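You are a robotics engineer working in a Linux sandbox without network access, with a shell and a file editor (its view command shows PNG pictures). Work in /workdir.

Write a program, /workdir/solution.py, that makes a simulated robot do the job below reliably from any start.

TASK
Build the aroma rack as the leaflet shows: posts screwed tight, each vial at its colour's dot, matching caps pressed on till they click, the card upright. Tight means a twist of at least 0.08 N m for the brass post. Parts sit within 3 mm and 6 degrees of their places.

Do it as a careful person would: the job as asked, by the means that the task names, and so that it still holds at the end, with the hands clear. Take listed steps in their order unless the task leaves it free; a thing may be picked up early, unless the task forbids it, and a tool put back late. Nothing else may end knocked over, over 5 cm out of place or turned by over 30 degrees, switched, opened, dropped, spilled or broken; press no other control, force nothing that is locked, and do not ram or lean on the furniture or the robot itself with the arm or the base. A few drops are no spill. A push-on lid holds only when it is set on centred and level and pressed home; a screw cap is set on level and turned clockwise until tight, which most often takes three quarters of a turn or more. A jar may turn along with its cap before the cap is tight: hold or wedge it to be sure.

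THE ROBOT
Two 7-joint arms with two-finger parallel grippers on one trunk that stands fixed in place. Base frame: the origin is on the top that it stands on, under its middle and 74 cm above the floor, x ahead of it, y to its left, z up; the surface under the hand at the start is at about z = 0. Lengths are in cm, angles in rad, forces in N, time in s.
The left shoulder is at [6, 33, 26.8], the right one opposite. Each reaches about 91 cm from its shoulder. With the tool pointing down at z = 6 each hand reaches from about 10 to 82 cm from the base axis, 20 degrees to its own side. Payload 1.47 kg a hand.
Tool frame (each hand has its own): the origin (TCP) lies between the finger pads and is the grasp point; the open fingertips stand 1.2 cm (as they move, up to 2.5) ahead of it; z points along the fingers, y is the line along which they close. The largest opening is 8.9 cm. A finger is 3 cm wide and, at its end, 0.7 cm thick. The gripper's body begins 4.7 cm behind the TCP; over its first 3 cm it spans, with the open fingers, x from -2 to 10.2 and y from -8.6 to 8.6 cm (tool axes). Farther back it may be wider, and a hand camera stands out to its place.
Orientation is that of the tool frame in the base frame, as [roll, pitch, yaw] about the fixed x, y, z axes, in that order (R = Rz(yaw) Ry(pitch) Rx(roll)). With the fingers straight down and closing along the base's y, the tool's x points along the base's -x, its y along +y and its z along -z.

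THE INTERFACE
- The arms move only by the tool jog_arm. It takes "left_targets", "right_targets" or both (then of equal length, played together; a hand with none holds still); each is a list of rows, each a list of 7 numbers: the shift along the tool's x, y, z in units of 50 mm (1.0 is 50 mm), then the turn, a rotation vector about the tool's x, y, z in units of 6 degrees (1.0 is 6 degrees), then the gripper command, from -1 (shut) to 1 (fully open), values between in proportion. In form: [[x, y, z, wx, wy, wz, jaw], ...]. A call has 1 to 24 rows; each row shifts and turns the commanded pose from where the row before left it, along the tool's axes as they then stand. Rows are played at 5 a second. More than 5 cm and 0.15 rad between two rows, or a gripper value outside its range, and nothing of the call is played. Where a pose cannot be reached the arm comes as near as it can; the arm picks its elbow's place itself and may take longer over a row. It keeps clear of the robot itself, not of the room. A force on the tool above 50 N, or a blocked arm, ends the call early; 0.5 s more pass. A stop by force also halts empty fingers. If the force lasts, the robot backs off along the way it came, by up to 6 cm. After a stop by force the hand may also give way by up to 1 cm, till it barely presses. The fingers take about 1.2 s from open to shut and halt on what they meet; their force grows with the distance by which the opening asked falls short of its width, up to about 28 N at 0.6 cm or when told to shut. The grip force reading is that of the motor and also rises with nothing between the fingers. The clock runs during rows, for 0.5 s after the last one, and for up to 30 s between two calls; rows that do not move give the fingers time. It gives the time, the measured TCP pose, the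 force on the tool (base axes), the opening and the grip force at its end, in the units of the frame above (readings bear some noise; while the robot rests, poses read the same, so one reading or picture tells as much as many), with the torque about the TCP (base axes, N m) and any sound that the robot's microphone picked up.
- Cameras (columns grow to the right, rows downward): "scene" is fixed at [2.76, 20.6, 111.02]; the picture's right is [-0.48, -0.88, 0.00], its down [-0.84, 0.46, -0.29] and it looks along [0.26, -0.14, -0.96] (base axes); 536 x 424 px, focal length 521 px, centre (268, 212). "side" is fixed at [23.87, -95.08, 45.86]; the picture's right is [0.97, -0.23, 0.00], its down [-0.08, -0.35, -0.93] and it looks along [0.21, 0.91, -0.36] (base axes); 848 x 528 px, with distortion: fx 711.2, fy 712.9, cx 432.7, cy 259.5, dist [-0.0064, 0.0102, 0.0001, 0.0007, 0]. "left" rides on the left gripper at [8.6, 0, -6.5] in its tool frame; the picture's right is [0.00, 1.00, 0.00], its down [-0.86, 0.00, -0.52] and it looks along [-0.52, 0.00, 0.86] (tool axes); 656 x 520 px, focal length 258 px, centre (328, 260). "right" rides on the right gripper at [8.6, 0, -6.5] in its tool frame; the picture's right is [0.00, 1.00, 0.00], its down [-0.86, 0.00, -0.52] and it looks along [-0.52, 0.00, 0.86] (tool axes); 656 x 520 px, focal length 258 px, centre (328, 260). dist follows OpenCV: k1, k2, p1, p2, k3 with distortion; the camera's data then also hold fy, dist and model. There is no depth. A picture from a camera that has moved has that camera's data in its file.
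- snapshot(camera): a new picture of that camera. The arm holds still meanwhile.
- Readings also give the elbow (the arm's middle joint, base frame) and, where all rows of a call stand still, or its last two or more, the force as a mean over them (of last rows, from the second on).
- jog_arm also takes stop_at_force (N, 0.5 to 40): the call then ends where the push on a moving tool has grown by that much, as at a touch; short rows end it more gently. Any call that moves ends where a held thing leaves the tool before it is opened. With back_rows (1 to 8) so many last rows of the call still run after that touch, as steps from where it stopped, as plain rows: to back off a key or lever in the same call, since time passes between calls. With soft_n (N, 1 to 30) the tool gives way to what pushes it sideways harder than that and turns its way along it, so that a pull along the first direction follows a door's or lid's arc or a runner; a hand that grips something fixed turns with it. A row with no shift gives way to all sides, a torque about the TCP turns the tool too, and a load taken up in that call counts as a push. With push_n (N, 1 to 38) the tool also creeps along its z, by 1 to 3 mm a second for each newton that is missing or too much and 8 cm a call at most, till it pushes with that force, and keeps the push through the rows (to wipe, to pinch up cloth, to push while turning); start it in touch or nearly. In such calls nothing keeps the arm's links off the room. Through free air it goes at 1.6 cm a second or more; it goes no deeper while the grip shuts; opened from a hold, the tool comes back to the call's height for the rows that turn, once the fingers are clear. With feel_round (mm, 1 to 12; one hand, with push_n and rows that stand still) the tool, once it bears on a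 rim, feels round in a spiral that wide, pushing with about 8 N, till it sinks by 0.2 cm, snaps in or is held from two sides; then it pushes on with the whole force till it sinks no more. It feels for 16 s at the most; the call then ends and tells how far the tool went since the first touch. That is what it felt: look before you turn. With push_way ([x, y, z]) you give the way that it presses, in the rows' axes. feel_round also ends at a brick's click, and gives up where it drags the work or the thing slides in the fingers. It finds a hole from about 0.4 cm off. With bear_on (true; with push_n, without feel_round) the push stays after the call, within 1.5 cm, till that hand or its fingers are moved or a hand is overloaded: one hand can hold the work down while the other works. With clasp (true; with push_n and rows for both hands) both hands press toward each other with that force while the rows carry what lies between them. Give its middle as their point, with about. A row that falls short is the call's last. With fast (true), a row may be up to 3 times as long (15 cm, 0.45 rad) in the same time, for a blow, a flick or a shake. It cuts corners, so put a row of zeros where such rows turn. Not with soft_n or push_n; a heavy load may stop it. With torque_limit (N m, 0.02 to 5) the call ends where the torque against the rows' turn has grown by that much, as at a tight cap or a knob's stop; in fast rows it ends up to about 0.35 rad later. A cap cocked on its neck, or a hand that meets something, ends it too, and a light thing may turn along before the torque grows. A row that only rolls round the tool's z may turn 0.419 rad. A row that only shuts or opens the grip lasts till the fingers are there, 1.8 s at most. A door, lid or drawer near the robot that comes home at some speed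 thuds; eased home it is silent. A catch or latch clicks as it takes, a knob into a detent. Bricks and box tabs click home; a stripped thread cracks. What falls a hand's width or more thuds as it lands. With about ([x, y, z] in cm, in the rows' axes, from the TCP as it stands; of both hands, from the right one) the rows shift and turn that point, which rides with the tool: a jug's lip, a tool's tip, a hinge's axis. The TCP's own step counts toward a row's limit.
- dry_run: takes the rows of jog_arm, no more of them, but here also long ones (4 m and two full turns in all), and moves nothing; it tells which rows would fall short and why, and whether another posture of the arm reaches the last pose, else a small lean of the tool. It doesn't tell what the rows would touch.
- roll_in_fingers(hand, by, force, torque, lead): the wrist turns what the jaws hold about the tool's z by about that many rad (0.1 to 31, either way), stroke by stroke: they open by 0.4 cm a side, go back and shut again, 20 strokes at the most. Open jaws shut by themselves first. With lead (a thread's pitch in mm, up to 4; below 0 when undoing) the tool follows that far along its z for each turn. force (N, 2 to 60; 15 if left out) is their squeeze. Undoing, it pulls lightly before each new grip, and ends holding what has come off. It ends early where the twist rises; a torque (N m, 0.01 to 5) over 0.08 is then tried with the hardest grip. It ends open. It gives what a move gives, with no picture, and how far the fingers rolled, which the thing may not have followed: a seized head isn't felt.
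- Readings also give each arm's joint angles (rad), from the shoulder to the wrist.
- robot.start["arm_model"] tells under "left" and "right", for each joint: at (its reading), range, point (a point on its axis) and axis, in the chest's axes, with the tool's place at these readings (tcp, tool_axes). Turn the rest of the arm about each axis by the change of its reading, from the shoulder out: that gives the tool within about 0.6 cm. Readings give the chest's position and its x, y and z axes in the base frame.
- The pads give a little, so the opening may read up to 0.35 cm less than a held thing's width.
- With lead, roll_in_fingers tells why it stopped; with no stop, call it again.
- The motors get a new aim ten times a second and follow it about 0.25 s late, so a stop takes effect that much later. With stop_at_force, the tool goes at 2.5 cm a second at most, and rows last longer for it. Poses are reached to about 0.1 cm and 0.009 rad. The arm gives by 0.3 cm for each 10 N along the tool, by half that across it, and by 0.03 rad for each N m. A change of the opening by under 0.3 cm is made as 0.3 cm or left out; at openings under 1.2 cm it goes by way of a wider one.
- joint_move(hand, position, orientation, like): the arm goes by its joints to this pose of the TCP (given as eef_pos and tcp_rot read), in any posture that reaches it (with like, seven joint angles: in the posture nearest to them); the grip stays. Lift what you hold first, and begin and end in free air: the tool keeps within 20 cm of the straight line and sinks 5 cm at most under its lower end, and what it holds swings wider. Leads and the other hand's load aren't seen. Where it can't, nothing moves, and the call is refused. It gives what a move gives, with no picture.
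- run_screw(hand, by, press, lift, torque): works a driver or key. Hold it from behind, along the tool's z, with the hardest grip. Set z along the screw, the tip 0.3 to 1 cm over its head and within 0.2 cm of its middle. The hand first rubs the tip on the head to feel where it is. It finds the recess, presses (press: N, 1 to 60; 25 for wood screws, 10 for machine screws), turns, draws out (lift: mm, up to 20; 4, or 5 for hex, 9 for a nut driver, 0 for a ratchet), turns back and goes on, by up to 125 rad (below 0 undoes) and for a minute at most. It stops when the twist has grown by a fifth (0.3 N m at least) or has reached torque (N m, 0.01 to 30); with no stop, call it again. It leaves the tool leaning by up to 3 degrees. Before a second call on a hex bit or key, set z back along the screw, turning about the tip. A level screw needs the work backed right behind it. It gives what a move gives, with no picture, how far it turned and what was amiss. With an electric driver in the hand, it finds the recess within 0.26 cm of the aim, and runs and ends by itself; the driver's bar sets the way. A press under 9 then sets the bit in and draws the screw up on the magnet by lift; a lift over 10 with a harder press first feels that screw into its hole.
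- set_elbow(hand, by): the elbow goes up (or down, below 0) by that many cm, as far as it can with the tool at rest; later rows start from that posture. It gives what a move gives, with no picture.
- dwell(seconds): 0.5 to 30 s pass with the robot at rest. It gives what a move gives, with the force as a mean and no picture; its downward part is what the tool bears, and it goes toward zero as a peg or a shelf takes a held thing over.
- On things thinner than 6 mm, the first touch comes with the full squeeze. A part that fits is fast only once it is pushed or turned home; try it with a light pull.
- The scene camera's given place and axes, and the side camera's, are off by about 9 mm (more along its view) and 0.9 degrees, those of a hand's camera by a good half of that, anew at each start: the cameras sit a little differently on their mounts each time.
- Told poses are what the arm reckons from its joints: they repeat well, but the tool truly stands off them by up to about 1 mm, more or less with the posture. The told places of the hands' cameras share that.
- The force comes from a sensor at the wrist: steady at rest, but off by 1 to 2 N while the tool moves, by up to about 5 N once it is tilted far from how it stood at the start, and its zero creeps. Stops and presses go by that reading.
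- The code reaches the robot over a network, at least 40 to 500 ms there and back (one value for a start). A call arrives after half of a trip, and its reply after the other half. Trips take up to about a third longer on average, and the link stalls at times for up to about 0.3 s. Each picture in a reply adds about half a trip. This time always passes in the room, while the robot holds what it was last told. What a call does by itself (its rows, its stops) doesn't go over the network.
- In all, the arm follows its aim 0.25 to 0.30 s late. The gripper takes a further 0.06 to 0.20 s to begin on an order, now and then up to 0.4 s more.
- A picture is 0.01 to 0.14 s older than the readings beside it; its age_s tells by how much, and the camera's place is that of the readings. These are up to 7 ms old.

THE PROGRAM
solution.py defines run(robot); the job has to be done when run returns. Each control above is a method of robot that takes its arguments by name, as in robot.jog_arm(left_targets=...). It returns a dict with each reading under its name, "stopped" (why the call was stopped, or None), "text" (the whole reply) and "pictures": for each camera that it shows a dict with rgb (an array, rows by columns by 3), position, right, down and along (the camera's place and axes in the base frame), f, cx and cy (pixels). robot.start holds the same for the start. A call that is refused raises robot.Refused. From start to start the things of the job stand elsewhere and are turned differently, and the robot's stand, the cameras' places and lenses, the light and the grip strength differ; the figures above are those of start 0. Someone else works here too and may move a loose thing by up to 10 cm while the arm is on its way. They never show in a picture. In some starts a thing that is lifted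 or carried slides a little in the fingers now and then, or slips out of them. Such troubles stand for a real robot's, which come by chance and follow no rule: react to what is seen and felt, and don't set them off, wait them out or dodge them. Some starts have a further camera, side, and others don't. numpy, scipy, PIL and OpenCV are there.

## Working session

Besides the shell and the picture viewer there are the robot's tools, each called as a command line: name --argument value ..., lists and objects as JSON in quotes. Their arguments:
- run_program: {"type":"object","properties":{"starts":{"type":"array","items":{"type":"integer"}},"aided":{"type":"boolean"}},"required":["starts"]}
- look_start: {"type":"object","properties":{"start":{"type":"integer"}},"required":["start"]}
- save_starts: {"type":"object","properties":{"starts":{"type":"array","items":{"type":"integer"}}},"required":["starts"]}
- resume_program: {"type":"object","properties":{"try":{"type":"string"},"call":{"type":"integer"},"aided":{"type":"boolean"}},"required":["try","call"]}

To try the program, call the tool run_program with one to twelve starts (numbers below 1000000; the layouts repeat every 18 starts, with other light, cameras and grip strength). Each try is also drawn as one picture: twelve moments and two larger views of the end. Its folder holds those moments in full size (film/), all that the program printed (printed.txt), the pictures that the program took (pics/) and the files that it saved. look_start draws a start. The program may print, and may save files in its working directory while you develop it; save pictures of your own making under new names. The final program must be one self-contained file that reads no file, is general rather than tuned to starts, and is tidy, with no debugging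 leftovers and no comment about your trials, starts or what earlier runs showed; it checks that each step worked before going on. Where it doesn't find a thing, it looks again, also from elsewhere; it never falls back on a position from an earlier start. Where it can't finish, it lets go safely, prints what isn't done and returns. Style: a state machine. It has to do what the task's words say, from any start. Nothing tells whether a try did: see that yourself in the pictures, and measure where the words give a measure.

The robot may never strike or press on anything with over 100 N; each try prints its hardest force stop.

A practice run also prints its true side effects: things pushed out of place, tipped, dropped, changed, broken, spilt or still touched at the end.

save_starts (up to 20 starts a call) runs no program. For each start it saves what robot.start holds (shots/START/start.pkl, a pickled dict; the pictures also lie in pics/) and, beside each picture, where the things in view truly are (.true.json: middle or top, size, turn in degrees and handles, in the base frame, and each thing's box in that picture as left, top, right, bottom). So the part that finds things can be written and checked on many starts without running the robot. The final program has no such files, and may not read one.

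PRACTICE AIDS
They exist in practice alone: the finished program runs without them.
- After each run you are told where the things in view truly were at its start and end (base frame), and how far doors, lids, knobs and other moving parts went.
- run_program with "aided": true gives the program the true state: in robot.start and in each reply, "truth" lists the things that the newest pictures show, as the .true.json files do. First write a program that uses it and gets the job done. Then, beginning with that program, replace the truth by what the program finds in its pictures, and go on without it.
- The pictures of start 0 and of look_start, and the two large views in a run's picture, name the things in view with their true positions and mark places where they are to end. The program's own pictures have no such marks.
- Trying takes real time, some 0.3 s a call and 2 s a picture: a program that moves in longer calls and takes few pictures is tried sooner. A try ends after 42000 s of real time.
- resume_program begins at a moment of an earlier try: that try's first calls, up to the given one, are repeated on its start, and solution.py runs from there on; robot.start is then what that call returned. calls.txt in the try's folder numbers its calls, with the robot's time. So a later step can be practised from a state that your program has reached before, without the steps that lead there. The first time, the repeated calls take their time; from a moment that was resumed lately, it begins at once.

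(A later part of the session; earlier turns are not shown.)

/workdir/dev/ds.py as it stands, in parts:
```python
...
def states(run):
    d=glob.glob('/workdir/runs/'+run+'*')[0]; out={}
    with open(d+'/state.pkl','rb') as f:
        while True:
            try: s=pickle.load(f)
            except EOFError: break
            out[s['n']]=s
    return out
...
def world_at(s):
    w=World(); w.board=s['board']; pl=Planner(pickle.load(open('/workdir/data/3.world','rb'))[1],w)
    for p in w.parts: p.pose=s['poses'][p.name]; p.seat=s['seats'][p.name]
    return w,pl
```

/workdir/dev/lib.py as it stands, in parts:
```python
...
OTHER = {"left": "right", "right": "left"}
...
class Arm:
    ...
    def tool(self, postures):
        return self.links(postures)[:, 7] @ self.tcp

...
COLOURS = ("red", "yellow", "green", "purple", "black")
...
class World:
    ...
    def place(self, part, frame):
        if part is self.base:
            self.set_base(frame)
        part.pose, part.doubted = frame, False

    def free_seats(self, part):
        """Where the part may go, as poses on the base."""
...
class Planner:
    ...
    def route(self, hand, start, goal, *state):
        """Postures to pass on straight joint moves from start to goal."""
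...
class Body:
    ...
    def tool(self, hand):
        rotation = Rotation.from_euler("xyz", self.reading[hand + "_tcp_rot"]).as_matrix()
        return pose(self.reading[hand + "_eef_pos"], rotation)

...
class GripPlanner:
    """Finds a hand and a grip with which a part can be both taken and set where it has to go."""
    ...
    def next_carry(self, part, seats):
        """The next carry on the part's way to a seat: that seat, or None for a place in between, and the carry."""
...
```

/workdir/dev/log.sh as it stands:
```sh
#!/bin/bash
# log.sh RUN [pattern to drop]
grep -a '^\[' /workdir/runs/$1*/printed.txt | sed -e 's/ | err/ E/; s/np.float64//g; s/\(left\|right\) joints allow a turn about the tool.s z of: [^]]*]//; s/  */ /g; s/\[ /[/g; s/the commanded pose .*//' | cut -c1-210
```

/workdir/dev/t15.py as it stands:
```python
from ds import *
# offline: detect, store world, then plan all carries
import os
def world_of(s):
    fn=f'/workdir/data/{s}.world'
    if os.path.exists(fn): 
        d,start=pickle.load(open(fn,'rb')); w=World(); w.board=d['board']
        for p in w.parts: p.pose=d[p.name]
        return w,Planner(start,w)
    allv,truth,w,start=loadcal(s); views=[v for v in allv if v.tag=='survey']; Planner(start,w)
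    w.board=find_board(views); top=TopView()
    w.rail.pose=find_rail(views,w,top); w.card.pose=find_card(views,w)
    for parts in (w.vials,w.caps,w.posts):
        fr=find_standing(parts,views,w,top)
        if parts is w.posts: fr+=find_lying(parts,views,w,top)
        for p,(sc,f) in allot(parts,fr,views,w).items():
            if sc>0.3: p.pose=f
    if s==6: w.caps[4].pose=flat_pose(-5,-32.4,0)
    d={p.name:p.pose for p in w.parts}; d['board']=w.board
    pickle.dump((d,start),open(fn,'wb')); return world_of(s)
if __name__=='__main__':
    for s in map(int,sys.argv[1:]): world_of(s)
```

```bash
cd /workdir; cat src/k_fit.py src/z_job.py
```

```text
# ---------------------------------------------------------------------------------------------
# Fitting parts to the rack
# ---------------------------------------------------------------------------------------------

# How far above its seat a part first meets the rack, and how far above it may come to rest.
ENTRY = {"post": STUD_HEIGHT, "rail": POST_LENGTH - POST_SHOULDER, "vial": POCKET_DEPTH + POST_SHOULDER + RAIL[2],
         "cap": 1.3, "card": HOLDER[2]}
HOME = {"post": 0.62, "rail": 0.25, "vial": 0.3, "cap": 0.45, "card": 0.3}
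ON_POINT, UPRIGHT = 0.96, 1.4 * DEG
TIGHT, THREAD, PRESSES = 0.12, 1.0, (24, 33, 40)


class Fitter:
    """Lowers a held part into its seat on the rack and fastens it there."""

    def __init__(self, hands):
        self.hands, self.body, self.eyes, self.world = hands, hands.body, hands.eyes, hands.world

    def sight(self, seat, view):
        """Where the view shows the seat to be; a cap's seat goes with its vial, which has some play."""
        world, eyes, part = self.world, self.eyes, self.hands.part
        if eyes.in_view(world.base, [view]) > 0.12 and not eyes.confirm(world.base, [view], SURE / 2):
            raise Lost(world.base, "is not at its place")
        frame = world.base.pose @ seat
        if part.kind == "cap":
            score, vial = eyes.refit(world.vials[COLOURS.index(part.colour)], [view])
            aside = (apply(vial, STOPPER[1] * EZ) - frame[:3, 3]) * (1, 1, 0)
            note("vial top", score, aside, part=world.vials[COLOURS.index(part.colour)], frame=vial)
            frame = shifted(frame, aside) if score > SURE and length(aside) < 0.35 else frame
        return self.hands.matched(frame, self.hands.carry.place.frame)

    def insert(self, seat):
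        hands, kind = self.hands, self.hands.part.kind
        frame = self.sight(seat, hands.bring(hands.carry.place))
        over = ENTRY[kind] + (2.0 if kind == "cap" else 0.9)
        self.body.go(hands.hand, shifted(hands.tool_for(frame), over * EZ), stop_at_force=TOUCH)
        frame = self.sight(seat, hands.check_load())
        if kind == "post":
            hands.lower(frame, ENTRY[kind], ON_POINT)
            if self.coax(frame):
                return
            self.body.go(hands.hand, shifted(self.body.aim[hands.hand], 0.9 * EZ), speed=3, stop_at_force=TOUCH)
            frame = self.sight(seat, hands.check_load())
        hands.lower(frame, ENTRY[kind], HOME[kind])

    def coax(self, frame):
        """Works a post that has caught on the point of its stud down onto it; tells whether it went."""
        body, hands, hand = self.body, self.hands, self.hands.hand
        for way in (0, 1, 0, 1) if hands.part.name == "post 1" else (1, 0, 1, 0):
            if hands.height_over(frame) < HOME["post"]:
                break
            before = body.tool(hand)
            if way:
                rows = [body.row(hand, np.eye(4), flat_pose(0, 0, 0, sense * 0.08)) for sense in [1] * 5 + [-1] * 10 + [1] * 5]
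                body.call("jog_arm", **{hand + "_targets": rows}, push_n=7, soft_n=2)
            else:
                body.call("jog_arm", **{hand + "_targets": body.still_rows(hand, 4)}, push_n=9, feel_round=2)
            body.take_aim(hand)
            hands.feel_load()
            note("coax", way, hands.height_over(frame), (inverse(before) @ body.tool(hand))[:3, 3], body.force(hand), sound(body))
        return hands.height_over(frame) < HOME["post"]

    def screw(self, seat):
        """Turns the post down its stud; tells whether it came to bear the torque."""
        body, hand = self.body, self.hands.hand
        start, wrist, tight = body.tool(hand), body.posture(hand)[6], False
        self.world.place(self.hands.part, self.world.base.pose @ seat)
        body.load[hand] = None
        for _ in range(4):
            reply = body.call("roll_in_fingers", hand=hand, by=20.0, force=15, torque=TIGHT, lead=THREAD)
            note("roll", sound(body), self.body.tool(hand)[:3, 3] - start[:3, 3], body.posture(hand))
            tight = "torque" in (reply["stopped"] or "")
            if tight:
                break
        body.take_aim(hand)
        self.hands.release(self.world.base.pose @ seat)
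        back = (wrist - body.posture(hand)[6]) * body.planner.arms[hand].wrist_sense
        body.go(hand, *[body.aim[hand] @ flat_pose(0, 0, 0, back * step / 4) for step in (1, 2, 3, 4)])
        return tight

    def press(self, seat):
        """Lets go of the cap on its vial and presses it with the shut fingertips; tells whether it clicked."""
        body, hands, hand = self.body, self.hands, self.hands.hand
        cap = hands.held_pose() if hands.is_holding else hands.part.pose
        hands.release(cap)
        top = pose(apply(cap, (CAP_HEIGHT + reach_of_tips(0.0)) * EZ), body.aim[hand][:3, :3])
        body.go(hand, shifted(body.aim[hand], (CAP_HEIGHT + 0.6) * EZ), speed=4, settle=0)
        body.set_jaw(hand, 0.0)
        body.go(hand, shifted(top, 0.5 * EZ), speed=4)
        for force in PRESSES:
            if self.has_clicked():
                break
            body.move(hand, shifted(top, -1.8 * EZ), speed=1.0, stop_at_force=force)
            note("press", force, body.tool(hand)[:3, 3] - top[:3, 3], body.force(hand), sound(body))
        return self.has_clicked()

    def has_clicked(self):
        return any(word in sound for sound in self.body.heard for word in ("snap", "click"))

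    def steady(self, seat):
        """Lets go of the card in its slot and rights it between the barely open fingers while it leans."""
        body, hands, hand = self.body, self.hands, self.hands.hand
        frame = hands.matched(self.world.base.pose @ seat, hands.carry.place.frame)
        hands.release(frame)
        for attempt in range(7):
            body.rest()
            lean = self.lean(seat, [self.eyes.snap(hand)])
            if abs(lean) < UPRIGHT:
                return
            if attempt:
                body.go(hand, shifted(body.aim[hand], math.copysign(0.06, lean) * frame[:3, 1]), speed=1)
            body.set_jaw(hand, CARD[1] + 0.06)
            note("guided", body.opening(hand))
            body.rest(1.0)
            body.set_jaw(hand, hands.carry.grip.opening)

    def lean(self, seat, views):
        """By what angle about its lower edge the card leans in the slot."""
        card, frame = self.world.card, self.world.base.pose @ seat
        hiders, doubt = self.world.things([card]), np.array([0.15, 0.03, 0.02, 0.05, 0.003, 0.01])
        fits = [fit(OUTLINES["card"], frame @ pose(rotation=turn(EX * angle * DEG)), views, doubt, NEAR, frame, hiders)
                for angle in symmetric(0, 2.5, 5)]
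        best = max(fits, key=lambda found: merit(card, found, views, hiders))
        note("lean", turn_vector(frame[:3, :3].T @ best[:3, :3])[0] / DEG, merit(card, best, views, hiders), part=card, frame=best)
        return turn_vector(frame[:3, :3].T @ best[:3, :3])[0]

    def measure(self, part, seat, views):
        """Fits a part that should be in its seat, free to stand higher: how well that holds, and its pose."""
        frame, hiders = self.world.base.pose @ seat, self.world.things([part])
        fits = [fit(OUTLINES[part.kind], shifted(frame, rise * EZ), views, doubt_of(0.03, 0.2, 0.004, 0.003), hiders=hiders)
                for rise in (0.0, 0.5, 1.0)]
        merits = [merit(part, found, views, hiders) - 0.08 * (found[2, 3] - frame[2, 3]) for found in fits]
        return max(merits), fits[int(np.argmax(merits))]


# ---------------------------------------------------------------------------------------------
# The job as a state machine
# ---------------------------------------------------------------------------------------------

TRIES_PER_PART, RECOVERIES = 16, 30


class Job:
    """Each state is a method that gives the next one; a trouble in any of them leads to recover."""

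    def __init__(self, robot):
        self.world = World()
        self.body = Body(robot, Planner(robot.start, self.world))
        self.eyes = Eyes(self.body)
        self.hands = Hands(self.body, self.eyes)
        self.fitter = Fitter(self.hands)
        self.part = self.seat = self.carry = self.trouble = self.failed = None
        self.tries, self.hemmed_in = Counter(), []

    def run(self):
        state = self.survey
        while state is not None:
            try:
                state = state()
            except Trouble as trouble:
                note("TROUBLE", state.__name__, trouble)
                self.trouble, self.failed = trouble, state
                state = self.stop if isinstance(trouble, Hopeless) else self.recover

    def survey(self):
        """Finds the board and the base, calibrates the cameras on the base, then finds all parts."""
        world, eyes = self.world, self.eyes
        world.board, views = None, eyes.survey("right")
        world.board = guess = find_board(views) if views else None
        views += eyes.survey("left")
        world.board = find_board(views) if views else None
        if world.board is None:
            raise Trouble("the work board is not to be seen")
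        if guess is None or gap(guess, world.board)[0] > 3:
            views += eyes.survey("left")
        world.place(world.base, find_base(views, world, TopView()))
        if world.base.pose is None:
            raise Trouble("the base is not to be seen")
        eyes.calibrate(views)
        world.board = fit(OUTLINES["board"], world.board, views, doubt_of(0.5, 1e-3, 1e-4, 0.01), WIDE)
        world.dots = dot_colours(world.base.pose, views)
        if world.dots is None:
            raise Trouble("the dots on the base cannot be read")
        for parts in ([world.rail], [world.card], world.vials, world.caps, world.posts):
            eyes.detect(parts, views, fallen=parts is world.posts)
        return self.choose

    def choose(self):
        """Goes on with the first part in the leaflet's order that is not in its place."""
        world = self.world
        todo = [part for part in world.parts if not part.done]
        if not todo:
            return self.inspect
        unsure = [part for part in world.parts if part.seat is None and (part.pose is None or part.doubted)]
        alike = [part for part in todo if part.kind == todo[0].kind]
        self.part = unsure[0] if unsure else min(alike, key=self.hemmed_in.count)
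        self.tries[self.part] += 1
        if self.tries[self.part] > TRIES_PER_PART:
            raise Hopeless(f"the {self.part.name} could not be fitted")
        return self.locate if unsure else self.plan

    def locate(self):
        part = self.part
        if part.pose is None or not self.eyes.study(part):
            self.eyes.seek(part)
        part.doubted = False
        return self.choose

    def plan(self):
        part, grips = self.part, self.hands.grips
        if part.kind in PAINTED and is_lying(part.pose) and not self.eyes.study(part):
            return self.choose
        if part is self.world.base:
            self.seat, self.carry = None, grips.base_carry()
            if self.carry is None:
                part.done = True
                return self.choose
        elif self.world.seat_under(part) is not None:
            self.seat = self.world.seat_under(part)
            self.carry = grips.carry(part, [(0.0, part.pose)], SEAT_GRIPS[part.kind])
            if self.carry is None:
                raise Hopeless(f"the {part.name} cannot be reached in its seat")
            return self.revisit
        else:
            self.seat, self.carry = grips.next_carry(part, self.world.free_seats(part))
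            if self.carry is None:
                self.hemmed_in.append(part)
                if self.hemmed_in.count(part) > 1:
                    raise Hopeless(f"the {part.name} cannot be gripped")
                return self.choose
        note("PLAN", part.name, "seat" if self.seat is not None else self.carry.place.frame[:3, 2:].T, self.carry.hand,
             self.carry.cost, self.carry.grip.cost, self.carry.pick.cost, self.carry.pick.rise)
        return self.take

    def take(self):
        self.hands.approach(self.part, self.carry)
        self.hands.lift()
        return self.set_down if self.seat is None else self.insert

    def revisit(self):
        """Goes back to a part that stands in its seat but is not yet as it should be."""
        note("REVISIT", self.part.name)
        self.hands.approach(self.part, self.carry)
        return self.fastening()

    def fastening(self):
        return {"post": self.screw, "cap": self.press, "card": self.steady}.get(self.part.kind, self.let_go)

    def set_down(self):
        self.hands.set_down(self.carry.place, self.carry.place.frame)
        self.part.done = self.part is self.world.base
        return self.choose

    def insert(self):
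        self.fitter.insert(self.seat)
        return self.fastening()

    def screw(self):
        if not self.fitter.screw(self.seat):
            raise Lost(self.part, "does not get tight")
        return self.verify

    def press(self):
        if not self.fitter.press(self.seat):
            raise Lost(self.part, "does not click")
        return self.verify

    def steady(self):
        self.fitter.steady(self.seat)
        return self.verify

    def let_go(self):
        self.hands.release(self.world.base.pose @ self.seat)
        return self.verify

    def verify(self):
        """Looks whether the part has stayed in its seat, now that the fingers are off it."""
        part, hand = self.part, self.hands.hand
        self.body.back_off(hand)
        views = [self.eyes.snap(hand)]
        seated = self.fitter.sight(self.seat, views[0])
        score, frame = self.fitter.measure(part, self.seat, views)
        note("verify", score, frame[:3, 3] - seated[:3, 3], part=part, frame=frame)
        if score < SURE / 2:
            raise Lost(part, "has not stayed in its seat")
        part.seat, part.done = self.seat, True
        self.world.set_base(self.world.base.pose)
        return self.choose

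    def recover(self):
        """Gets the hand out of the way, with a held part put back where it came from."""
        if self.world.dots is None:
            self.tries["survey"] += 1
            return self.survey if self.tries["survey"] < 3 else self.stop
        if isinstance(self.trouble, Lost):
            self.trouble.part.doubted = True
        self.tries["recover"] += 1
        if self.tries["recover"] > RECOVERIES:
            return self.stop
        if self.hands.is_holding:
            return self.put_aside if self.failed == self.put_back else self.put_back
        self.hands.withdraw()
        return self.choose

    def put_back(self):
        self.hands.put_back()
        return self.choose

    def put_aside(self):
        self.hands.put_aside()
        self.hands.withdraw()
        return self.choose

    def inspect(self):
        """Looks the finished rack over from both sides."""
        world, views = self.world, []
        for x in (-10, 6):
            views += self.eyes.look_at(apply(world.base.pose, (x, 0, 9)), views, world.parts, distances=(19, 24))
        self.eyes.confirm(world.base, views)
        for part in world.parts[1:]:
            score, frame = self.fitter.measure(part, part.seat, views)
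            note("inspect", part.name, self.eyes.in_view(part, views), score, frame[:3, 3] - part.pose[:3, 3], part=part, frame=frame)
        self.fitter.lean(world.card.seat, views)
        return self.stop

    def stop(self):
        """Lets go of what is held, takes the hands clear and tells what is not done."""
        hands = self.hands
        steps = [lambda: hands.is_holding and hands.put_back(), lambda: hands.is_holding and hands.put_aside(),
                 hands.withdraw, lambda: self.body.park("left"), lambda: self.body.park("right")]
        for step in steps:
            try:
                step()
            except Trouble as trouble:
                print(f"While stopping: {trouble}.")
        missing = [part.name for part in self.world.parts if not part.done]
        print(f"Not done ({self.trouble}): {', '.join(missing)}." if missing else "The aroma rack is built.")


def run(robot):
    Job(robot).run()
```

```bash
cd /workdir; cat src/g_find.py
```

```text
# ---------------------------------------------------------------------------------------------
# Finding the parts in pictures
# ---------------------------------------------------------------------------------------------

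TABLE_LOW, TABLE_HIGH = np.array([-14.0, -68.0]), np.array([76.0, 70.0])
PIN_CONTRAST = 12.0
MOUNT_DOUBT = np.array([0.3, 0.3, 0.8, 0.01, 0.01, 0.01])
# Radius, lower and upper end of the coloured stretch of the round parts.
PAINTED = {"post": (POST_RADIUS, 0, POST_SHOULDER), "vial": (VIAL_RADIUS, *BAND), "cap": (CAP_RADIUS, 0, CAP_RIM)}


class TopView:
    """A patch of the table as a grid, on which pictures are laid out as if seen from above."""

    def __init__(self, low=TABLE_LOW, high=TABLE_HIGH, step=0.15):
        self.low, self.step = np.maximum(low, TABLE_LOW), step
        axes = [np.arange(a, max(b, a + 1), step) for a, b in zip(self.low, np.minimum(high, TABLE_HIGH))]
        self.points = np.stack(np.meshgrid(*axes, [0.0], indexing="ij"), -1)[:, :, 0].astype(np.float32)

    def lay(self, view, image, height):
        """The image on the grid at that height, and how much each cell of it is worth."""
        points = self.points + np.multiply.outer(height, EZ)
        pixels = view.project(points)
        steepness = unit(view.frame[:3, 3] - points)[..., 2]
        worth = view.read(view.clear, pixels / 8) * np.clip(5 * (steepness - 0.5), 0, 1)
        return view.read(image, pixels), (worth * ((pixels > 4) & (pixels < view.size - 5)).all(-1)).astype(np.float32)

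    def edge_field(self, views, height):
        """The edges that the views agree on at that height, as doubled angles of their normals."""
        field, total = 0.0, 0.0
        for view in views:
            lab, worth = self.lay(view, view.lab, height)
            dx, dy = (cv2.Sobel(lab, -1, *order, scale=1 / 8) for order in ((0, 1), (1, 0)))
            xx, yy, xy = ((a * b).sum(-1) for a, b in ((dx, dx), (dy, dy), (dx, dy)))
            field = field + np.dstack([xx - yy, 2 * xy]) * (worth / (xx + yy + 1.5 ** 2))[..., None]
            total = total + worth
        return field / np.maximum(total, min(len(views), 1.5))[..., None]

    def match(self, field, outline, yaw=0.0):
        """For each cell, how well the edges follow a flat outline that is centred on it."""
        cells = np.round((outline.points @ turn(EZ * yaw).T)[:, :2] / self.step).astype(int)
        angles = 2 * (np.arctan2(outline.tangents[:, 1], outline.tangents[:, 0]) + yaw)
        half = np.abs(cells).max(0)
        result = 0.0
        for channel, weights in enumerate((np.cos(angles), np.sin(angles))):
            kernel = np.zeros(2 * half + 1, np.float32)
            np.add.at(kernel, tuple((cells + half).T), -weights / len(cells))
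            result = result + cv2.filter2D(field[..., channel], -1, kernel, borderType=cv2.BORDER_CONSTANT)
        return result

    def rings(self, field, radius):
        return self.match(field, Outline([], 0.1).circles(radius, [0], 0, 0))

    def peaks(self, scores, count, apart=1.2, least=0.0):
        size = 2 * round(apart / self.step) + 1
        tops = (scores >= cv2.dilate(scores, np.ones((size, size), np.uint8))) & (scores > least)
        return self.points[tops][np.argsort(-scores[tops])[:count]].astype(float)

    def read(self, scores, points):
        cells = ((points[..., :2] - self.low) / self.step)[..., ::-1].astype(np.float32)
        return cv2.remap(scores, cells, None, cv2.INTER_LINEAR)

    def rows(self, combs, count, yaws):
        """Poses at which rows of five circles, given as (ring scores, sideways offset), fit best."""
        middles = self.peaks(combs[0][0], 60)
        if not len(middles):
            return []
        along = np.array([level(yaw) for yaw in yaws])
        scores = np.mean([np.sqrt(np.maximum(self.read(cv2.dilate(rings, None), middles[:, None] + x * along
                                                       + y * np.cross(EZ, along)), 0))
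                          for rings, y in combs for x in HOLES], 0)
        return [(scores[index].max(), flat_pose(*middles[index], yaws[scores[index].argmax()]))
                for index in np.argsort(-scores.max(1))[:count]]

    def colour_map(self, views, colour, height):
        """How much the views agree on seeing the colour at that height over each cell."""
        layers = [self.lay(view, view.likeness(colour), height) for view in views]
        return sum(layer * worth for layer, worth in layers) / np.maximum(sum(w for _, w in layers), 0.7)


def patch_around(point, reach):
    return TopView(point[:2] - reach, point[:2] + reach)


def middle_of(part, frame=None):
    frame = part.pose if frame is None else frame
    return apply(frame, EZ * HEIGHTS[part.kind] / 2)


def nearest_views(views, point, count, hiders=()):
    views = [view for view in views if view.shows(point[None], hiders, 12)[0]]
    return sorted(views, key=lambda view: length(view.frame[:3, 3] - point))[:count]


def doubt_of(shift, rise, lean, spin):
    return np.array([shift, shift, rise, lean, lean, spin])


def fit_lying(outline, frame, middle, views, reaches, hiders=(), rise=0.3, lean=0.15):
    """Fits a round part that lies on its side, or leans on a low edge."""
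    pivot = flat_pose(*middle, heading(frame[:3, 2]))
    return fit(outline, frame, views, np.array([0.6, 0.6, rise, 1e-3, lean, 0.25]), reaches, pivot, hiders)


def colour_share(part, frame, views, hiders=(), colour=None):
    """How much of the part's coloured stretch has its colour, if the part were at that pose."""
    radius, low, high = PAINTED[part.kind]
    outward = np.array([level(angle) for angle in np.arange(16) * math.pi / 8])
    shares = np.array([0.2, 0.4, 0.6, 0.8])
    points = (radius * outward + np.multiply.outer(low + shares * (high - low), EZ)[:, None]).reshape(-1, 3)
    normals = np.tile(outward, (4, 1))
    if part.kind != "vial":
        points = np.vstack([points, 0.7 * radius * outward + high * EZ, 0.7 * radius * outward])
        normals = np.vstack([normals, np.tile(EZ, (16, 1)), np.tile(-EZ, (16, 1))])
    points, normals, found = apply(frame, points), normals @ frame[:3, :3].T, []
    for view in views:
        shown = view.shows(points, hiders) & ((unit(view.frame[:3, 3] - points) * normals).sum(1) > 0.25)
        if shown.any():
            image = view.likeness(colour or part.colour or "brass")
            found += list(view.read(image, view.project(points[shown])[None])[0])
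    return float(np.mean(found)) if len(found) >= 4 else None


def find_board(views):
    """Matches the board's edges and rings; beyond its end lies warmer wood, unlike beyond the table's."""
    top, outline = TopView(step=0.25), Outline([], 1.0).rectangle(BOARD, 0, 0, BOARD_TOP)
    field, warmth = top.edge_field(views, BOARD_TOP), cv2.blur(top.colour_map(views, "warm", BOARD_TOP), (9, 90))
    rings = cv2.dilate(top.rings(top.edge_field(views, BOARD_TOP + RING_HEIGHT), RING_RADIUS), None, iterations=2)
    beyond, within = (top.read(warmth, top.points - (BOARD[1] / 2 + step) * EY) for step in (2.5, -2.5))
    likely = (np.abs(top.points[..., 0] - 33) < 14) & (np.abs(top.points[..., 1]) < 20)
    scores = {}
    for yaw in np.arange(-6, 6.1, 0.5) * DEG:
        ringed = sum(top.read(rings, top.points + turn(EZ * yaw) @ (x, y, 0)) for x, y in BOARD_RINGS)
        scores[yaw] = likely * (top.match(field, outline, yaw) + 0.2 * ringed + np.minimum(beyond - within, 0.04))
    yaw = max(scores, key=lambda angle: scores[angle].max())
    note("board", scores[yaw].max(), np.where(np.abs(top.points[..., 1] - top.points.reshape(-1, 3)[scores[yaw].argmax()][1]) > 3, scores[yaw], 0).max())
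    frame = flat_pose(*top.points.reshape(-1, 3)[scores[yaw].argmax()], yaw)
    frame = fit(outline, frame, views, doubt_of(0.5, 1e-3, 1e-4, 0.01))
    return frame if support(outline, frame, views)[0] > 0.15 else None


def find_base(views, world, top):
    """Looks in each view by itself, so that the cameras need not be calibrated yet."""
    guesses, outline = [], OUTLINES["base"]
    for view in views:
        field = top.edge_field([view], BASE[2] + 0.5)
        combs = [(top.rings(field, HOLE_RADIUS), 0.0), (top.rings(field, 0.8), DOT_Y - ROW_Y)]
        guesses += [(score, frame, view) for score, frame in top.rows(combs, 2, np.arange(0, 360, 1.0) * DEG)]
    found = []
    for _, frame, view in sorted(guesses, key=lambda guess: -guess[0])[:5]:
        frame = fit(outline, frame @ pose((-ROW_X, -ROW_Y, 0.5)), [view], doubt_of(1.0, 0.6, 0.06, 0.05))
        score, amount = support(outline, frame, [view])
        if score > 0.45 and amount > 0.4 and dot_colours(frame, [view]):
            found.append((score * min(amount, 0.8), frame))
    return max(found, key=lambda entry: entry[0])[1] if found else None


def dot_colours(base, views):
    """The colours of the dots, from the plain end of the base to its card slot; None if unclear."""
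    ring = np.array([0.35 * level(angle) for angle in range(6)])
    points = apply(base, (ring + np.array([(ROW_X + x, DOT_Y, DOT_Z) for x in HOLES])[:, None]).reshape(-1, 3))
    table = np.zeros((5, 5))
    for view in views:
        shown = view.shows(points)
        for index, colour in enumerate(COLOURS):
            values = view.read(view.likeness(colour), view.project(points)[None])[0] * shown
            table[:, index] += values.reshape(5, -1).mean(1)
    rows, columns = linear_sum_assignment(-table)
    return [COLOURS[index] for index in columns] if np.sort(table[rows, columns])[1] > 0.4 else None


def bedded(part, frame, world):
    """A flat part's pose, with the fit's small errors of height and tilt taken out."""
    under = apply(frame, COVERS[part.kind][:, :3]) - COVERS[part.kind][:, 3:] * EZ
    floors, floor = world.floor(under), float(world.floor(frame[:3, 3]))
    if floors.max() == floor and np.abs(under[:, 2] - floor).max() < 0.4:
        return pose((*frame[:2, 3], floor), align(frame[:3, 2], EZ) @ frame[:3, :3])
    return shifted(frame, max(0.0, (floors - under[:, 2]).max()) * EZ)


def find_rail(views, world, top):
    outline, hiders, found = OUTLINES["rail"], world.things([world.rail]), []
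    taken = np.any([s.distance(top.points + 1.5 * EZ) < 0.2 for s in world.base.solids()] or [False], 0)
    for floor in (BOARD_TOP, 0.4, 0.0):
        rings = top.rings(top.edge_field(views, floor + RAIL[2]), HOLE_RADIUS) * ~taken
        for _, frame in top.rows([(rings, 0.0)], 2, np.arange(0, 180, 1.0) * DEG):
            near = nearest_views(views, frame[:3, 3], 5) or views
            frame = fit(outline, shifted(frame, floor * EZ), near, doubt_of(1.0, 0.4, 0.05, 0.05), hiders=hiders)
            score, amount = support(outline, frame, near, hiders)
            found.append((score * min(1, amount / 0.6), frame))
    score, frame = max(found, key=lambda entry: entry[0], default=(0, None))
    return bedded(world.rail, frame, world) if score > 0.45 else None


def find_card(views, world, top):
    """Looks for the card where it stands in its stand."""
    frame = world.board @ flat_pose(*BOARD_CARD_STAND, BOARD_TOP, -math.pi / 2)
    hiders, near = world.things([world.card]), nearest_views(views, apply(frame, 7 * EZ), 4)
    if not near:
        return None
    frame = fit(OUTLINES["card"], frame, near, doubt_of(0.3, 0.02, 0.03, 0.03), hiders=hiders)
    return frame if support(OUTLINES["card"], frame, near, hiders)[0] > 0.35 else None


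def lying_guesses(part, top, scores, spot):
    """Poses on its side that put the part's coloured stretch on the coloured patch at the spot."""
    radius, low, high = PAINTED[part.kind]
    half = (high - low) / 2
    inside = [(x, y) for x in np.linspace(0.2 - half, half - 0.2, 6) for y in (0.2 - radius, radius - 0.2)]
    around = [(x, 1.75 * y) for x, y in inside] + [(-half - 0.4, y) for y in (-0.5, 0, 0.5)]
    if part.kind == "post":
        inside += [(half + x, 0) for x in (0.4, 0.9)]
    offsets = np.mgrid[-1.5:1.51:0.15, -1.5:1.51:0.15].reshape(2, -1).T
    guesses = []
    for yaw in np.arange(0, 360, 12) * DEG:
        spin = turn(EZ * yaw)[:2, :2].T
        fits = [top.read(scores, spot[:2] + offsets[:, None] + np.array(p) @ spin).mean(1) for p in (inside, around)]
        fits = fits[0] - 0.6 * fits[1]
        middle = spot + (*offsets[fits.argmax()], 0)
        guesses.append((fits.max(), axis_pose(middle - (low + half) * level(yaw), level(yaw))))
    best = max(guess[0] for guess in guesses)
    return [frame for score, frame in guesses if score > best - 0.12]


def merit(part, frame, views, hiders, outline=None):
    """How well the views bear out that the part is at that pose, from 0 to 1."""
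    score, amount = support(outline or OUTLINES[part.kind], frame, views, hiders)
    if part.kind in PAINTED:
        share = colour_share(part, frame, views, hiders)
        score *= 0.7 if share is None else min(1, share / 0.4)
    return score * min(1, amount / 0.3)


def colour_spots(part, views, world, top, height):
    scores = top.colour_map(views, part.colour or "brass", world.floor(top.points) + height)
    if part.colour == "black":
        scores = scores - cv2.GaussianBlur(scores, (0, 0), 2.5 / top.step)
    spots = top.peaks(cv2.GaussianBlur(scores, (0, 0), 0.7 / top.step), 30, 1.0, 0.15)
    return scores, free_spots(spots, world, [part], height)


def free_spots(spots, world, parts, height):
    """The spots, raised to that height over the floor, that nothing else is known to take up."""
    spots = spots * (1, 1, 0) + np.multiply.outer(world.floor(spots) + height, EZ)
    solids = [solid for part in world.parts if part not in parts for solid in part.solids()]
    return spots[np.min([solid.distance(spots) for solid in solids + world.room() + world.frame], 0) > 0.3]


def find_standing(parts, views, world, top):
    """Poses at which round parts of one kind may stand."""
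    kind, hiders = parts[0].kind, world.things(parts)
    radius, low, high = PAINTED[kind]
    rings = top.rings(top.edge_field(views, world.floor(top.points) + high), radius)
    spots = list(free_spots(top.peaks(rings, 40, 1.0, 0.15), world, parts, high)[:3 + len(parts)])
    spots += [spot for part in parts for spot in colour_spots(part, views, world, top, (low + high) / 2)[1][:3]]
    if kind == "vial":
        spots = list(free_spots(apply(world.board, [(*cup, 0) for cup in BOARD_CUPS]), world, parts, high)) + spots
    frames = []
    for spot in spots:
        near = nearest_views(views, spot, 4)
        if near and all(length(frame[:2, 3] - spot[:2]) > 0.6 for frame in frames):
            frames.append(fit(OUTLINES[kind], flat_pose(*spot[:2], float(world.floor(spot))), near,
                              doubt_of(0.6, 0.02, 0.01, 1e-3), NEAR, hiders=hiders))
    return frames


def pin_evidence(frame, views, hiders):
    """Above zero if a thin pin stands out where the post's pose puts it, below if none does."""
    axis, found = apply(frame, np.outer(np.linspace(POST_SHOULDER + 0.3, PIN_TOP + 0.1, 6), EZ)), []
    for view in views:
        across = unit(np.cross(frame[:3, 2], view.frame[:3, 3] - axis[0]))
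        points = axis[:, None] + np.outer((-0.6, -0.25, 0, 0.25, 0.6), across)
        shown = view.shows(points.reshape(-1, 3), [*hiders, SHAPES["post"][0].moved(frame)]).reshape(-1, 5).all(1)
        lab = view.read(view.lab, view.project(points))[shown]
        found += list(np.linalg.norm(lab[:, 1:4, None] - lab[:, None, ::4], axis=-1).min(2).mean(1) - PIN_CONTRAST)
    return sum(found) / (len(found) + 4)


def rested(part, frame, world):
    """The pose in which a round part that lies about there comes to rest on table and board."""
    stations = np.linspace(0, HEIGHTS[part.kind], 29)
    radii = np.max([np.where(stations <= 2 * solid.half[2] + 0.15, solid.half[0], 0) for solid in SHAPES[part.kind]], 0)
    stations -= HEIGHTS[part.kind] / 2
    middle, along = middle_of(part, frame), level(heading(frame[:3, 2]))
    leans = np.arange(-24, 24.1, 0.5) * DEG
    floors = world.floor(middle + np.outer(stations, along))
    heights = (floors + np.outer(1 / np.cos(leans), radii) - np.outer(np.sin(leans), stations)).max(1)
    best = np.argmin(heights + np.sin(leans) * (radii ** 2 @ stations) / (radii ** 2).sum())
    axis = along * math.cos(leans[best]) + EZ * math.sin(leans[best])
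    return axis_pose(np.array([*middle[:2], heights[best]]) + stations[0] * axis, axis)


def best_lying(part, starts, views, world, hiders):
    """Fits a lying part from several first guesses and keeps the pose that explains most."""
    outline, (_, low, high) = OUTLINES[part.kind], PAINTED[part.kind]

    def fitted(frame, reaches, rise=0.04):
        return fit_lying(outline, frame, middle_of(part, frame), views, reaches, hiders, rise, rise / 2)

    def evidence(frame):
        score, amount = support(outline, frame, views, hiders)
        pin = pin_evidence(frame, views, hiders) if part.kind == "post" else 0.0
        hover = middle_of(part, frame)[2] - middle_of(part, rested(part, frame, world))[2]
        return (score - 0.3) * amount / len(views) + 0.015 * pin - 0.06 * min(abs(hover), 1) + 0.4 * min(hover + 0.1, 0)

    frame = max([fitted(rested(part, start, world), NEAR[1:6]) for start in starts], key=evidence)
    ends = [frame, frame @ pose(EZ * (low + high), turn(EY * math.pi))]
    ends = [fitted(rested(part, end, world), NEAR[1:]) for end in ends]
    raised = [fitted(shifted(end, rise * EZ), NEAR, 0.3) for end in ends for rise in (0, 0.6) if len(views) > 1]
    return max(ends + raised, key=evidence)


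def find_lying(parts, views, world, top):
    """Poses at which round parts of one kind and colour may lie."""
    part, hiders, frames = parts[0], world.things(parts), []
    scores, spots = colour_spots(part, views, world, top, PAINTED[part.kind][0])
    for spot in spots[:4 + 2 * len(parts)]:
        near = nearest_views(views, spot, 4)
        if near:
            frames.append(best_lying(part, lying_guesses(part, top, scores, spot), near, world, hiders))
    return frames


def allot(parts, frames, views, world):
    """Gives each part the pose that suits it best, if any does; no two parts share a place."""
    hiders = world.things(parts)
    options = [(merit(part, frame, nearest_views(views, middle_of(part, frame), 4, hiders), hiders), part, frame)
               for part in parts for frame in frames]
    found = {}
    for score, part, frame in sorted(options, key=lambda option: -option[0]):
        apart = all(length(middle_of(part, frame) - middle_of(other, found[other][1])) > 1.4 for other in found)
        if score > 0.1 and part not in found and apart:
            found[part] = score, frame
    return found
```

```bash
cd /workdir; ls runs/021_start363; head -c 1500 runs/021_start363/calls.txt; echo; grep -a -n -i refus runs/021_start363/printed.txt | head -5 | cut -c1-400; grep -a -n -i 'refus\|no way' runs/021_start363/calls.txt | head -5 | cut -c1-400
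```

```text
calls.txt
film
film.png
pics
printed.txt
solution.py
state.pkl
1 1.1 s joint_move
2 5.5 s joint_move
3 8.9 s joint_move
4 10.1 s jog_arm
5 10.2 s snapshot
6 13.8 s joint_move
7 14.9 s jog_arm
8 15.1 s snapshot
9 21.3 s joint_move
10 22.4 s jog_arm
11 22.6 s snapshot
12 24.9 s joint_move
13 26.1 s jog_arm
14 26.2 s snapshot
15 27.9 s joint_move
16 29.0 s jog_arm
17 29.2 s snapshot
18 32.4 s joint_move
19 33.5 s jog_arm
20 33.6 s snapshot
21 38.3 s joint_move
22 40.4 s joint_move
23 42.5 s joint_move
24 43.6 s jog_arm
25 43.8 s snapshot
26 47.3 s joint_move
27 48.4 s jog_arm
28 48.5 s snapshot
29 54.9 s joint_move
30 56.0 s jog_arm
31 56.1 s snapshot
32 58.5 s joint_move
33 59.6 s jog_arm
34 59.8 s snapshot
35 61.6 s joint_move
36 62.7 s jog_arm
37 62.9 s snapshot
38 66.0 s joint_move
39 67.2 s jog_arm
40 67.3 s snapshot
41 72.2 s joint_move
42 73.3 s jog_arm
43 73.5 s snapshot
44 75.6 s joint_move
45 76.7 s jog_arm
46 76.9 s snapshot
47 80.7 s joint_move
48 81.8 s jog_arm
49 82.0 s snapshot
50 83.9 s joint_move
51 85.0 s jog_arm
52 85.2 s snapshot
53 88.4 s joint_move
54 89.5 s jog_arm
55 89.7 s snapshot
56 91.6 s joint_move
57 92.7 s jog_arm
58 92.8 s snapshot
59 94.7 s joint_move
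60 97.2 s joint_move
61 98.9 s joint_move
62 101.1 s joint_move
63 102.2 s jog_arm
64 102.3 s snapshot
65 104.7 s joint_move
66 105.8 s jog_arm
67 106.0 s snapshot
68 110.5 s joint_move
69 111.6 s jog_arm
70 111.8 s snapshot
71 114.5 s joint_move
72 115.7 s jog_arm
73 115.8 s snapshot
74 118.7 s joint_move
75 121.1 s joint_move
76 122.9 s jog_arm
77 123.1 s sna
23:[120 212s p36] TROUBLE set_down joint_move was refused: it found no way there; nothing moved 
38:[152 260s p46] TROUBLE set_down joint_move was refused: it found no way there; nothing moved 
53:[185 309s p56] TROUBLE set_down joint_move was refused: it found no way there; nothing moved 
68:[217 357s p66] TROUBLE set_down joint_move was refused: it found no way there; nothing moved 
83:[249 405s p76] TROUBLE set_down joint_move was refused: it found no way there; nothing moved 
```

```bash
cd /workdir; cat dev/ds.py; cat dev/ed.py; cat dev/t24.py; for r in runs/021*; do echo $r; grep -a -i 'refus\|no free way' $r/printed.txt | sed -e 's/^\[[^]]*\]//' | cut -c1-260 | sort | uniq -c; done
```

```text
import sys,pickle,time; sys.path.insert(0,'/workdir/dev')
from lib import *
from viz import tile
np.set_printoptions(precision=2,suppress=True,linewidth=220)
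ALL=list(range(18))+[108,115]
def load(s):
    d=pickle.load(open(f'/workdir/data/{s}.pkl','rb')); mounts={h:np.eye(4) for h in HANDS}; views=[]
    for l in d['log']:
        p=dict(l['pic']); p['rgb']=cv2.imdecode(p['rgb'],1)
        v=View(p,camera_pose(p),l['cam'],l['tool'],l['opening'],mounts); v.tag=l['tag']; v.raw=p['rgb']; views.append(v)
    return views,d['truth'],d['start']
def get(truth,name): return [t for t in truth if name in t['name']]
def draw(v,items,scale=2,crop=None,hiders=()):
    im=cv2.resize(np.ascontiguousarray(v.raw[:,:,::-1]),None,fx=scale,fy=scale,interpolation=cv2.INTER_CUBIC)
    allp=[]
    for o,f in items:
        P,T=o.seen(f,v,hiders)
        for u in v.project(P):
            allp.append(u); cv2.circle(im,tuple(np.round(((u+0.5)*scale-0.5)*16).astype(int)),14,(0,255,0),-1,cv2.LINE_AA,4)
    if crop is not None:
        c=(v.project(np.array(crop[0],float))+0.5)*scale
        im=cv2.getRectSubPix(im,(crop[1],crop[1] if len(crop)<3 else crop[2]),tuple(map(float,np.round(c))))
    return im
def vortho(v,frame,xr,yr,res=0.02,grid=1):
    import viz
    return viz.ortho(v.raw,frame[:3,3],frame[:3,0],frame[:3,1],xr,yr,res,grid,pr=v.project)
def loadcal(s):
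    views,truth,start=load(s); m,F=pickle.load(open(f'/workdir/data/{s}.cal','rb')); views[0].mounts.update(m)
    w=World(); b=get(truth,'board')[0]; w.board=flat_pose(*b['centre'][:2],0,(b['yaw']+90)*DEG); w.base.pose=F
    return views,truth,w,start
import glob
def states(run):
    d=glob.glob('/workdir/runs/'+run+'*')[0]; out={}
    with open(d+'/state.pkl','rb') as f:
        while True:
            try: s=pickle.load(f)
            except EOFError: break
            out[s['n']]=s
    return out
def view_of(s,mounts=None):
    p=dict(s['pic']); p['rgb']=cv2.imdecode(p['rgb'],1); told=camera_pose(p)
    v=View(p,told,s['hand'],told@s['tfc'],s['opening'],mounts or s['mounts']); v.raw=p['rgb']; return v
def world_at(s):
    w=World(); w.board=s['board']; pl=Planner(pickle.load(open('/workdir/data/3.world','rb'))[1],w)
    for p in w.parts: p.pose=s['poses'][p.name]; p.seat=s['seats'][p.name]
    return w,pl
def sub(p,a,b,n=1):
    p='/workdir/src/'+p+'.py'; s=open(p).read(); assert a in s,(p,a); open(p,'w').write(s.replace(a,b,n))
def cut(p,a,z,b):
    """replace from a up to (not including) z"""
    p='/workdir/src/'+p+'.py'; s=open(p).read(); i=s.index(a); j=s.index(z,i+1) if z else len(s); open(p,'w').write(s[:i]+b+s[j:])
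from t15 import *
def show(c):
    return f"{c.hand[0]}{c.cost:.1f}"
def plan_all(s):
    w,pl=world_of(s); gp=GripPlanner(pl); w.dots=list(COLOURS); t0=time.time(); out=[]
    try:
        c=gp.base_carry()
        out.append('base '+(show(c) if c else '-'))
        if c: w.set_base(c.place.frame)
    except Trouble as t: out.append(str(t).upper())
    for p in w.parts[1:]:
        o=p.name.replace(' ','')[:1]+p.kind[0]+':'
        for k in range(4):
            try: seat,c=gp.next_carry(p,w.free_seats(p))
            except Trouble as t: o+='NONE'; seat=w.free_seats(p)[0]; break
            o+=show(c)+('' if seat is not None else '>')
            if seat is not None: break
            p.pose=c.place.frame
        p.seat=seat; p.pose=w.base.pose@seat; out.append(o)
    print(s,' '.join(out),round(time.time()-t0),'s',flush=True)
if __name__=='__main__':
    for s in map(int,sys.argv[1:]): plan_all(s)
runs/021_start360
      1  TROUBLE take joint_move was refused: it found no way there; nothing moved 
runs/021_start361
     13  TROUBLE set_down joint_move was refused: it found no way there; nothing moved 
      1  visit the right arm has no free way 
runs/021_start362
      2  TROUBLE set_down joint_move was refused: it found no way there; nothing moved 
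    106  visit the left arm has no free way 
      2  visit the right arm has no free way 
      1 While stopping: the left arm has no free way.
runs/021_start363
     16  TROUBLE set_down joint_move was refused: it found no way there; nothing moved 
runs/021_start364
runs/021_start365
     16  TROUBLE set_down joint_move was refused: it found no way there; nothing moved 
runs/021_start366
     16  TROUBLE set_down joint_move was refused: it found no way there; nothing moved 
runs/021_start367
      2  TROUBLE take joint_move was refused: it found no way there; nothing moved 
      4  TROUBLE take the left arm has no free way 
runs/021_start368
     17  TROUBLE take joint_move was refused: it found no way there; nothing moved 
      2  TROUBLE take the left arm has no free way 
      2  visit the left arm has no free way 
runs/021_start369
     13  TROUBLE set_down joint_move was refused: it found no way there; nothing moved 
      1  TROUBLE take joint_move was refused: it found no way there; nothing moved 
runs/021_start370
      8  TROUBLE take joint_move was refused: it found no way there; nothing moved 
runs/021_start372
      2  TROUBLE set_down joint_move was refused: it found no way there; nothing moved 
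      1  TROUBLE take joint_move was refused: it found no way there; nothing moved 
```

```bash
cd /workdir; dev/log.sh 021_start363 | sed -n 10,40p; sed -n 108,126p runs/021_start363/calls.txt; cat dev/t15.py | head -40
```

```text
[97 181s p29] in hand 0.86 [0. -0. -0.01] [0.02 -0. -0.01] 7.79 E [-0.06 0.07 -0.5 ] tilt 0 est 0.1 true in hand [-0.96 -0.05 0.4 ]
[99 186s p29] lowered ((0.0), (0.0)) [0.01 0.02 0.11] [-0.7 0.2 -3. ] 
[102 189s p30] confirm base 0.85 [0.01 0.08 0.01] E [-0.01 0.13 -0.59] tilt 0 est 0.0
[108 195s p32] confirm post 1 0.89 [0. -0. -0.] E [-0.05 0.03 0.05] tilt 90 est 89.6
[108 195s p32] PLAN post 1 [[-0. -0. 1. ]
[111 201s p33] doubt yellow cap 0.01 E [0.07 -0.04 0.07] tilt 0 est 0.2
[111 201s p33] confirm post 1 0.76 [0.03 -0.02 0.02] E [-0.02 0.01 0.05] tilt 90 est 90.1
[114 206s p34] confirm post 1 0.77 [0.01 0.01 0.03] E [-0.01 0.01 0.08] tilt 90 est 90.3
[115 208s p34] grip 1.55 28.20 [-0.48 0.26 0.07] 
[116 208s p35] in hand 0.65 [-0.02 -0.01 0.01] [-0.01 -0. -0.04] 1.55 E [0.03 -0.04 0.07] tilt 90 est 90.3 true in hand [0.36 0. 2.35]
[119 212s p36] in hand 0.65 [-0.01 0. -0.02] [-0. -0. -0.] 1.55 E [-0.01 -0.04 0.12] tilt 90 est 90.3 true in hand [0.35 -0.02 2.36]
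[120 212s p36] TROUBLE set_down joint_move was refused: it found no way there; nothing moved 
[123 214s p37] in hand 0.68 [0. 0. 0.] [-0. 0.03 -0. ] 1.55 E [0.03 -0.05 0.04] tilt 89 est 89.8 true in hand [0.33 0. 2.3 ]
[123 214s p37] doubt yellow cap 0.16 E [0.07 -0.04 0.07] tilt 0 est 0.2
[125 219s p37] lowered ((0.0), (0.0)) [-0.06 -0.08 -0. ] [-0.4 0.5 0.3] 
[128 223s p38] confirm post 1 0.79 [-0.06 -0.02 0.01] E [-0.09 -0.02 0.07] tilt 90 est 90.5
[134 232s p40] confirm yellow cap 0.88 [-0.16 0.06 0. ] E [-0.08 0.02 0.07] tilt 0 est 0.3
[140 240s p42] confirm post 1 0.90 [-0. -0. 0.] E [-0.1 0.01 0.12] tilt 90 est 89.7
[140 240s p42] PLAN post 1 [[-0. 0. 1. ]
[143 249s p43] doubt yellow cap 0.02 E [-0.07 0.02 0.07] tilt 0 est 0.2
[143 249s p43] confirm post 1 0.77 [-0.02 0.01 0.01] E [-0.13 0.01 0.12] tilt 90 est 89.9
[146 255s p44] confirm post 1 0.79 [0.01 0. 0.02] E [-0.11 0.02 0.12] tilt 90 est 90.2
[147 257s p44] grip 1.55 28.00 [-0.58 0.13 0.49] 
[148 257s p45] in hand 0.64 [0.02 0.01 -0.01] [-0. 0.03 0.01] 1.55 E [-0.08 -0. 0.14] tilt 90 est 90.2 true in hand [0.33 0.03 2.47]
[151 260s p46] in hand 0.70 [0.01 0. 0.01] [-0. -0. 0.] 1.55 E [-0.01 -0.02 0.14] tilt 90 est 90.2 true in hand [0.4 0.02 2.48]
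[152 260s p46] TROUBLE set_down joint_move was refused: it found no way there; nothing moved 
[155 263s p47] in hand 0.69 [0. 0. 0.] [-0. -0. 0.] 1.55 E [-0.02 0.04 0.07] tilt 90 est 90.2 true in hand [0.34 -0.03 2.45]
[155 263s p47] doubt yellow cap 0.11 E [-0.07 0.02 0.07] tilt 0 est 0.2
[157 268s p47] lowered ((0.0), (0.0)) [-0. -0.01 -0.03] [-0.4 0.5 0.8] 
[160 271s p48] confirm post 1 0.79 [-0.01 -0.04 0. ] E [-0.13 -0.03 0.12] tilt 90 est 90.3
[166 280s p50] confirm yellow cap 0.88 [-0.01 -0.01 0. ] E [-0.08 0.01 0.08] tilt 0 est 0.3
108 195.3 s snapshot
109 199.6 s joint_move
110 200.7 s jog_arm
111 201.0 s snapshot
112 203.2 s jog_arm
113 206.5 s jog_arm
114 206.7 s snapshot
115 208.4 s jog_arm
116 208.6 s snapshot
117 210.3 s jog_arm
118 211.8 s jog_arm
119 211.9 s snapshot
120 213.2 s joint_move
121 214.4 s dwell
122 214.5 s snapshot
123 217.9 s jog_arm
124 219.4 s jog_arm
125 220.9 s jog_arm
126 222.6 s jog_arm
from ds import *
# offline: detect, store world, then plan all carries
import os
def world_of(s):
    fn=f'/workdir/data/{s}.world'
    if os.path.exists(fn): 
        d,start=pickle.load(open(fn,'rb')); w=World(); w.board=d['board']
        for p in w.parts: p.pose=d[p.name]
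        return w,Planner(start,w)
    allv,truth,w,start=loadcal(s); views=[v for v in allv if v.tag=='survey']; Planner(start,w)
    w.board=find_board(views); top=TopView()
    w.rail.pose=find_rail(views,w,top); w.card.pose=find_card(views,w)
    for parts in (w.vials,w.caps,w.posts):
        fr=find_standing(parts,views,w,top)
        if parts is w.posts: fr+=find_lying(parts,views,w,top)
        for p,(sc,f) in allot(parts,fr,views,w).items():
            if sc>0.3: p.pose=f
    if s==6: w.caps[4].pose=flat_pose(-5,-32.4,0)
    d={p.name:p.pose for p in w.parts}; d['board']=w.board
    pickle.dump((d,start),open(fn,'wb')); return world_of(s)
if __name__=='__main__':
    for s in map(int,sys.argv[1:]): world_of(s)
```

```bash
cd /workdir/dev; cat > t26.py <<'E'
from ds import *
S=states(sys.argv[1]); n=int(sys.argv[2]); s0=S[n-4]; s=S[n]
w,pl=world_at(s0); gp=GripPlanner(pl); w.dots=list(COLOURS)
name=s['load'][0]; part=[p for p in w.parts if p.name==name][0]
seat,c=gp.next_carry(part,w.free_seats(part))
print(c.hand,'pick',c.pick.posture,'place',c.place.posture, c.place.tool[:3,3], c.place.tool[:3,2])
print('q',s['q'])
h=c.hand; arm=pl.arms[h]; print(arm.low,arm.high)
part.pose=s['poses'][name]
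r=pl.route(h,s['q'][h],c.place.posture,1.55,(part,s['load'][1]),s['q'][OTHER[h]])
print('start',s['q'][h],arm.tool(s['q'][h][None])[0][:3,3])
for q in r: print(q,arm.tool(q[None])[0][:3,3],arm.tool(q[None])[0][:3,2])
E
python t26.py 021_start363 36; for r in 361 365 366 369; do ./log.sh 021_start$r | grep refus | head -1; done
```

```text
left pick [ 1.33  0.26 -0.01  2.21 -0.67  0.41 -1.9 ] place [ 1.34  0.69 -0.    1.54 -1.05  1.52  2.28] [ 38.78 -14.95   4.3 ] [ 0.78  0.45 -0.42]
q {'left': array([ 1.29,  0.27,  0.04,  2.21, -0.74,  0.41, -1.82]), 'right': array([ 1.6 ,  0.18, -1.67,  0.7 , -0.03,  1.7 ,  0.01])}
[-3.05 -2.02 -3.05 -0.05 -3.05 -1.66 -3.05] [3.05 2.06 3.05 3.16 3.05 3.11 3.05]
start [ 1.29  0.27  0.04  2.21 -0.74  0.41 -1.82] [ 20.74 -19.18  10.01]
[ 1.34  0.69 -0.    1.54 -1.05  1.52  2.28] [ 38.78 -14.95  16.21] [ 0.78  0.45 -0.42]
[155 270s p44] TROUBLE set_down joint_move was refused: it found no way there; nothing moved 
[102 182s p30] TROUBLE set_down joint_move was refused: it found no way there; nothing moved 
[120 206s p35] TROUBLE set_down joint_move was refused: it found no way there; nothing moved 
[163 378s p47] TROUBLE take joint_move was refused: it found no way there; nothing moved 
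```

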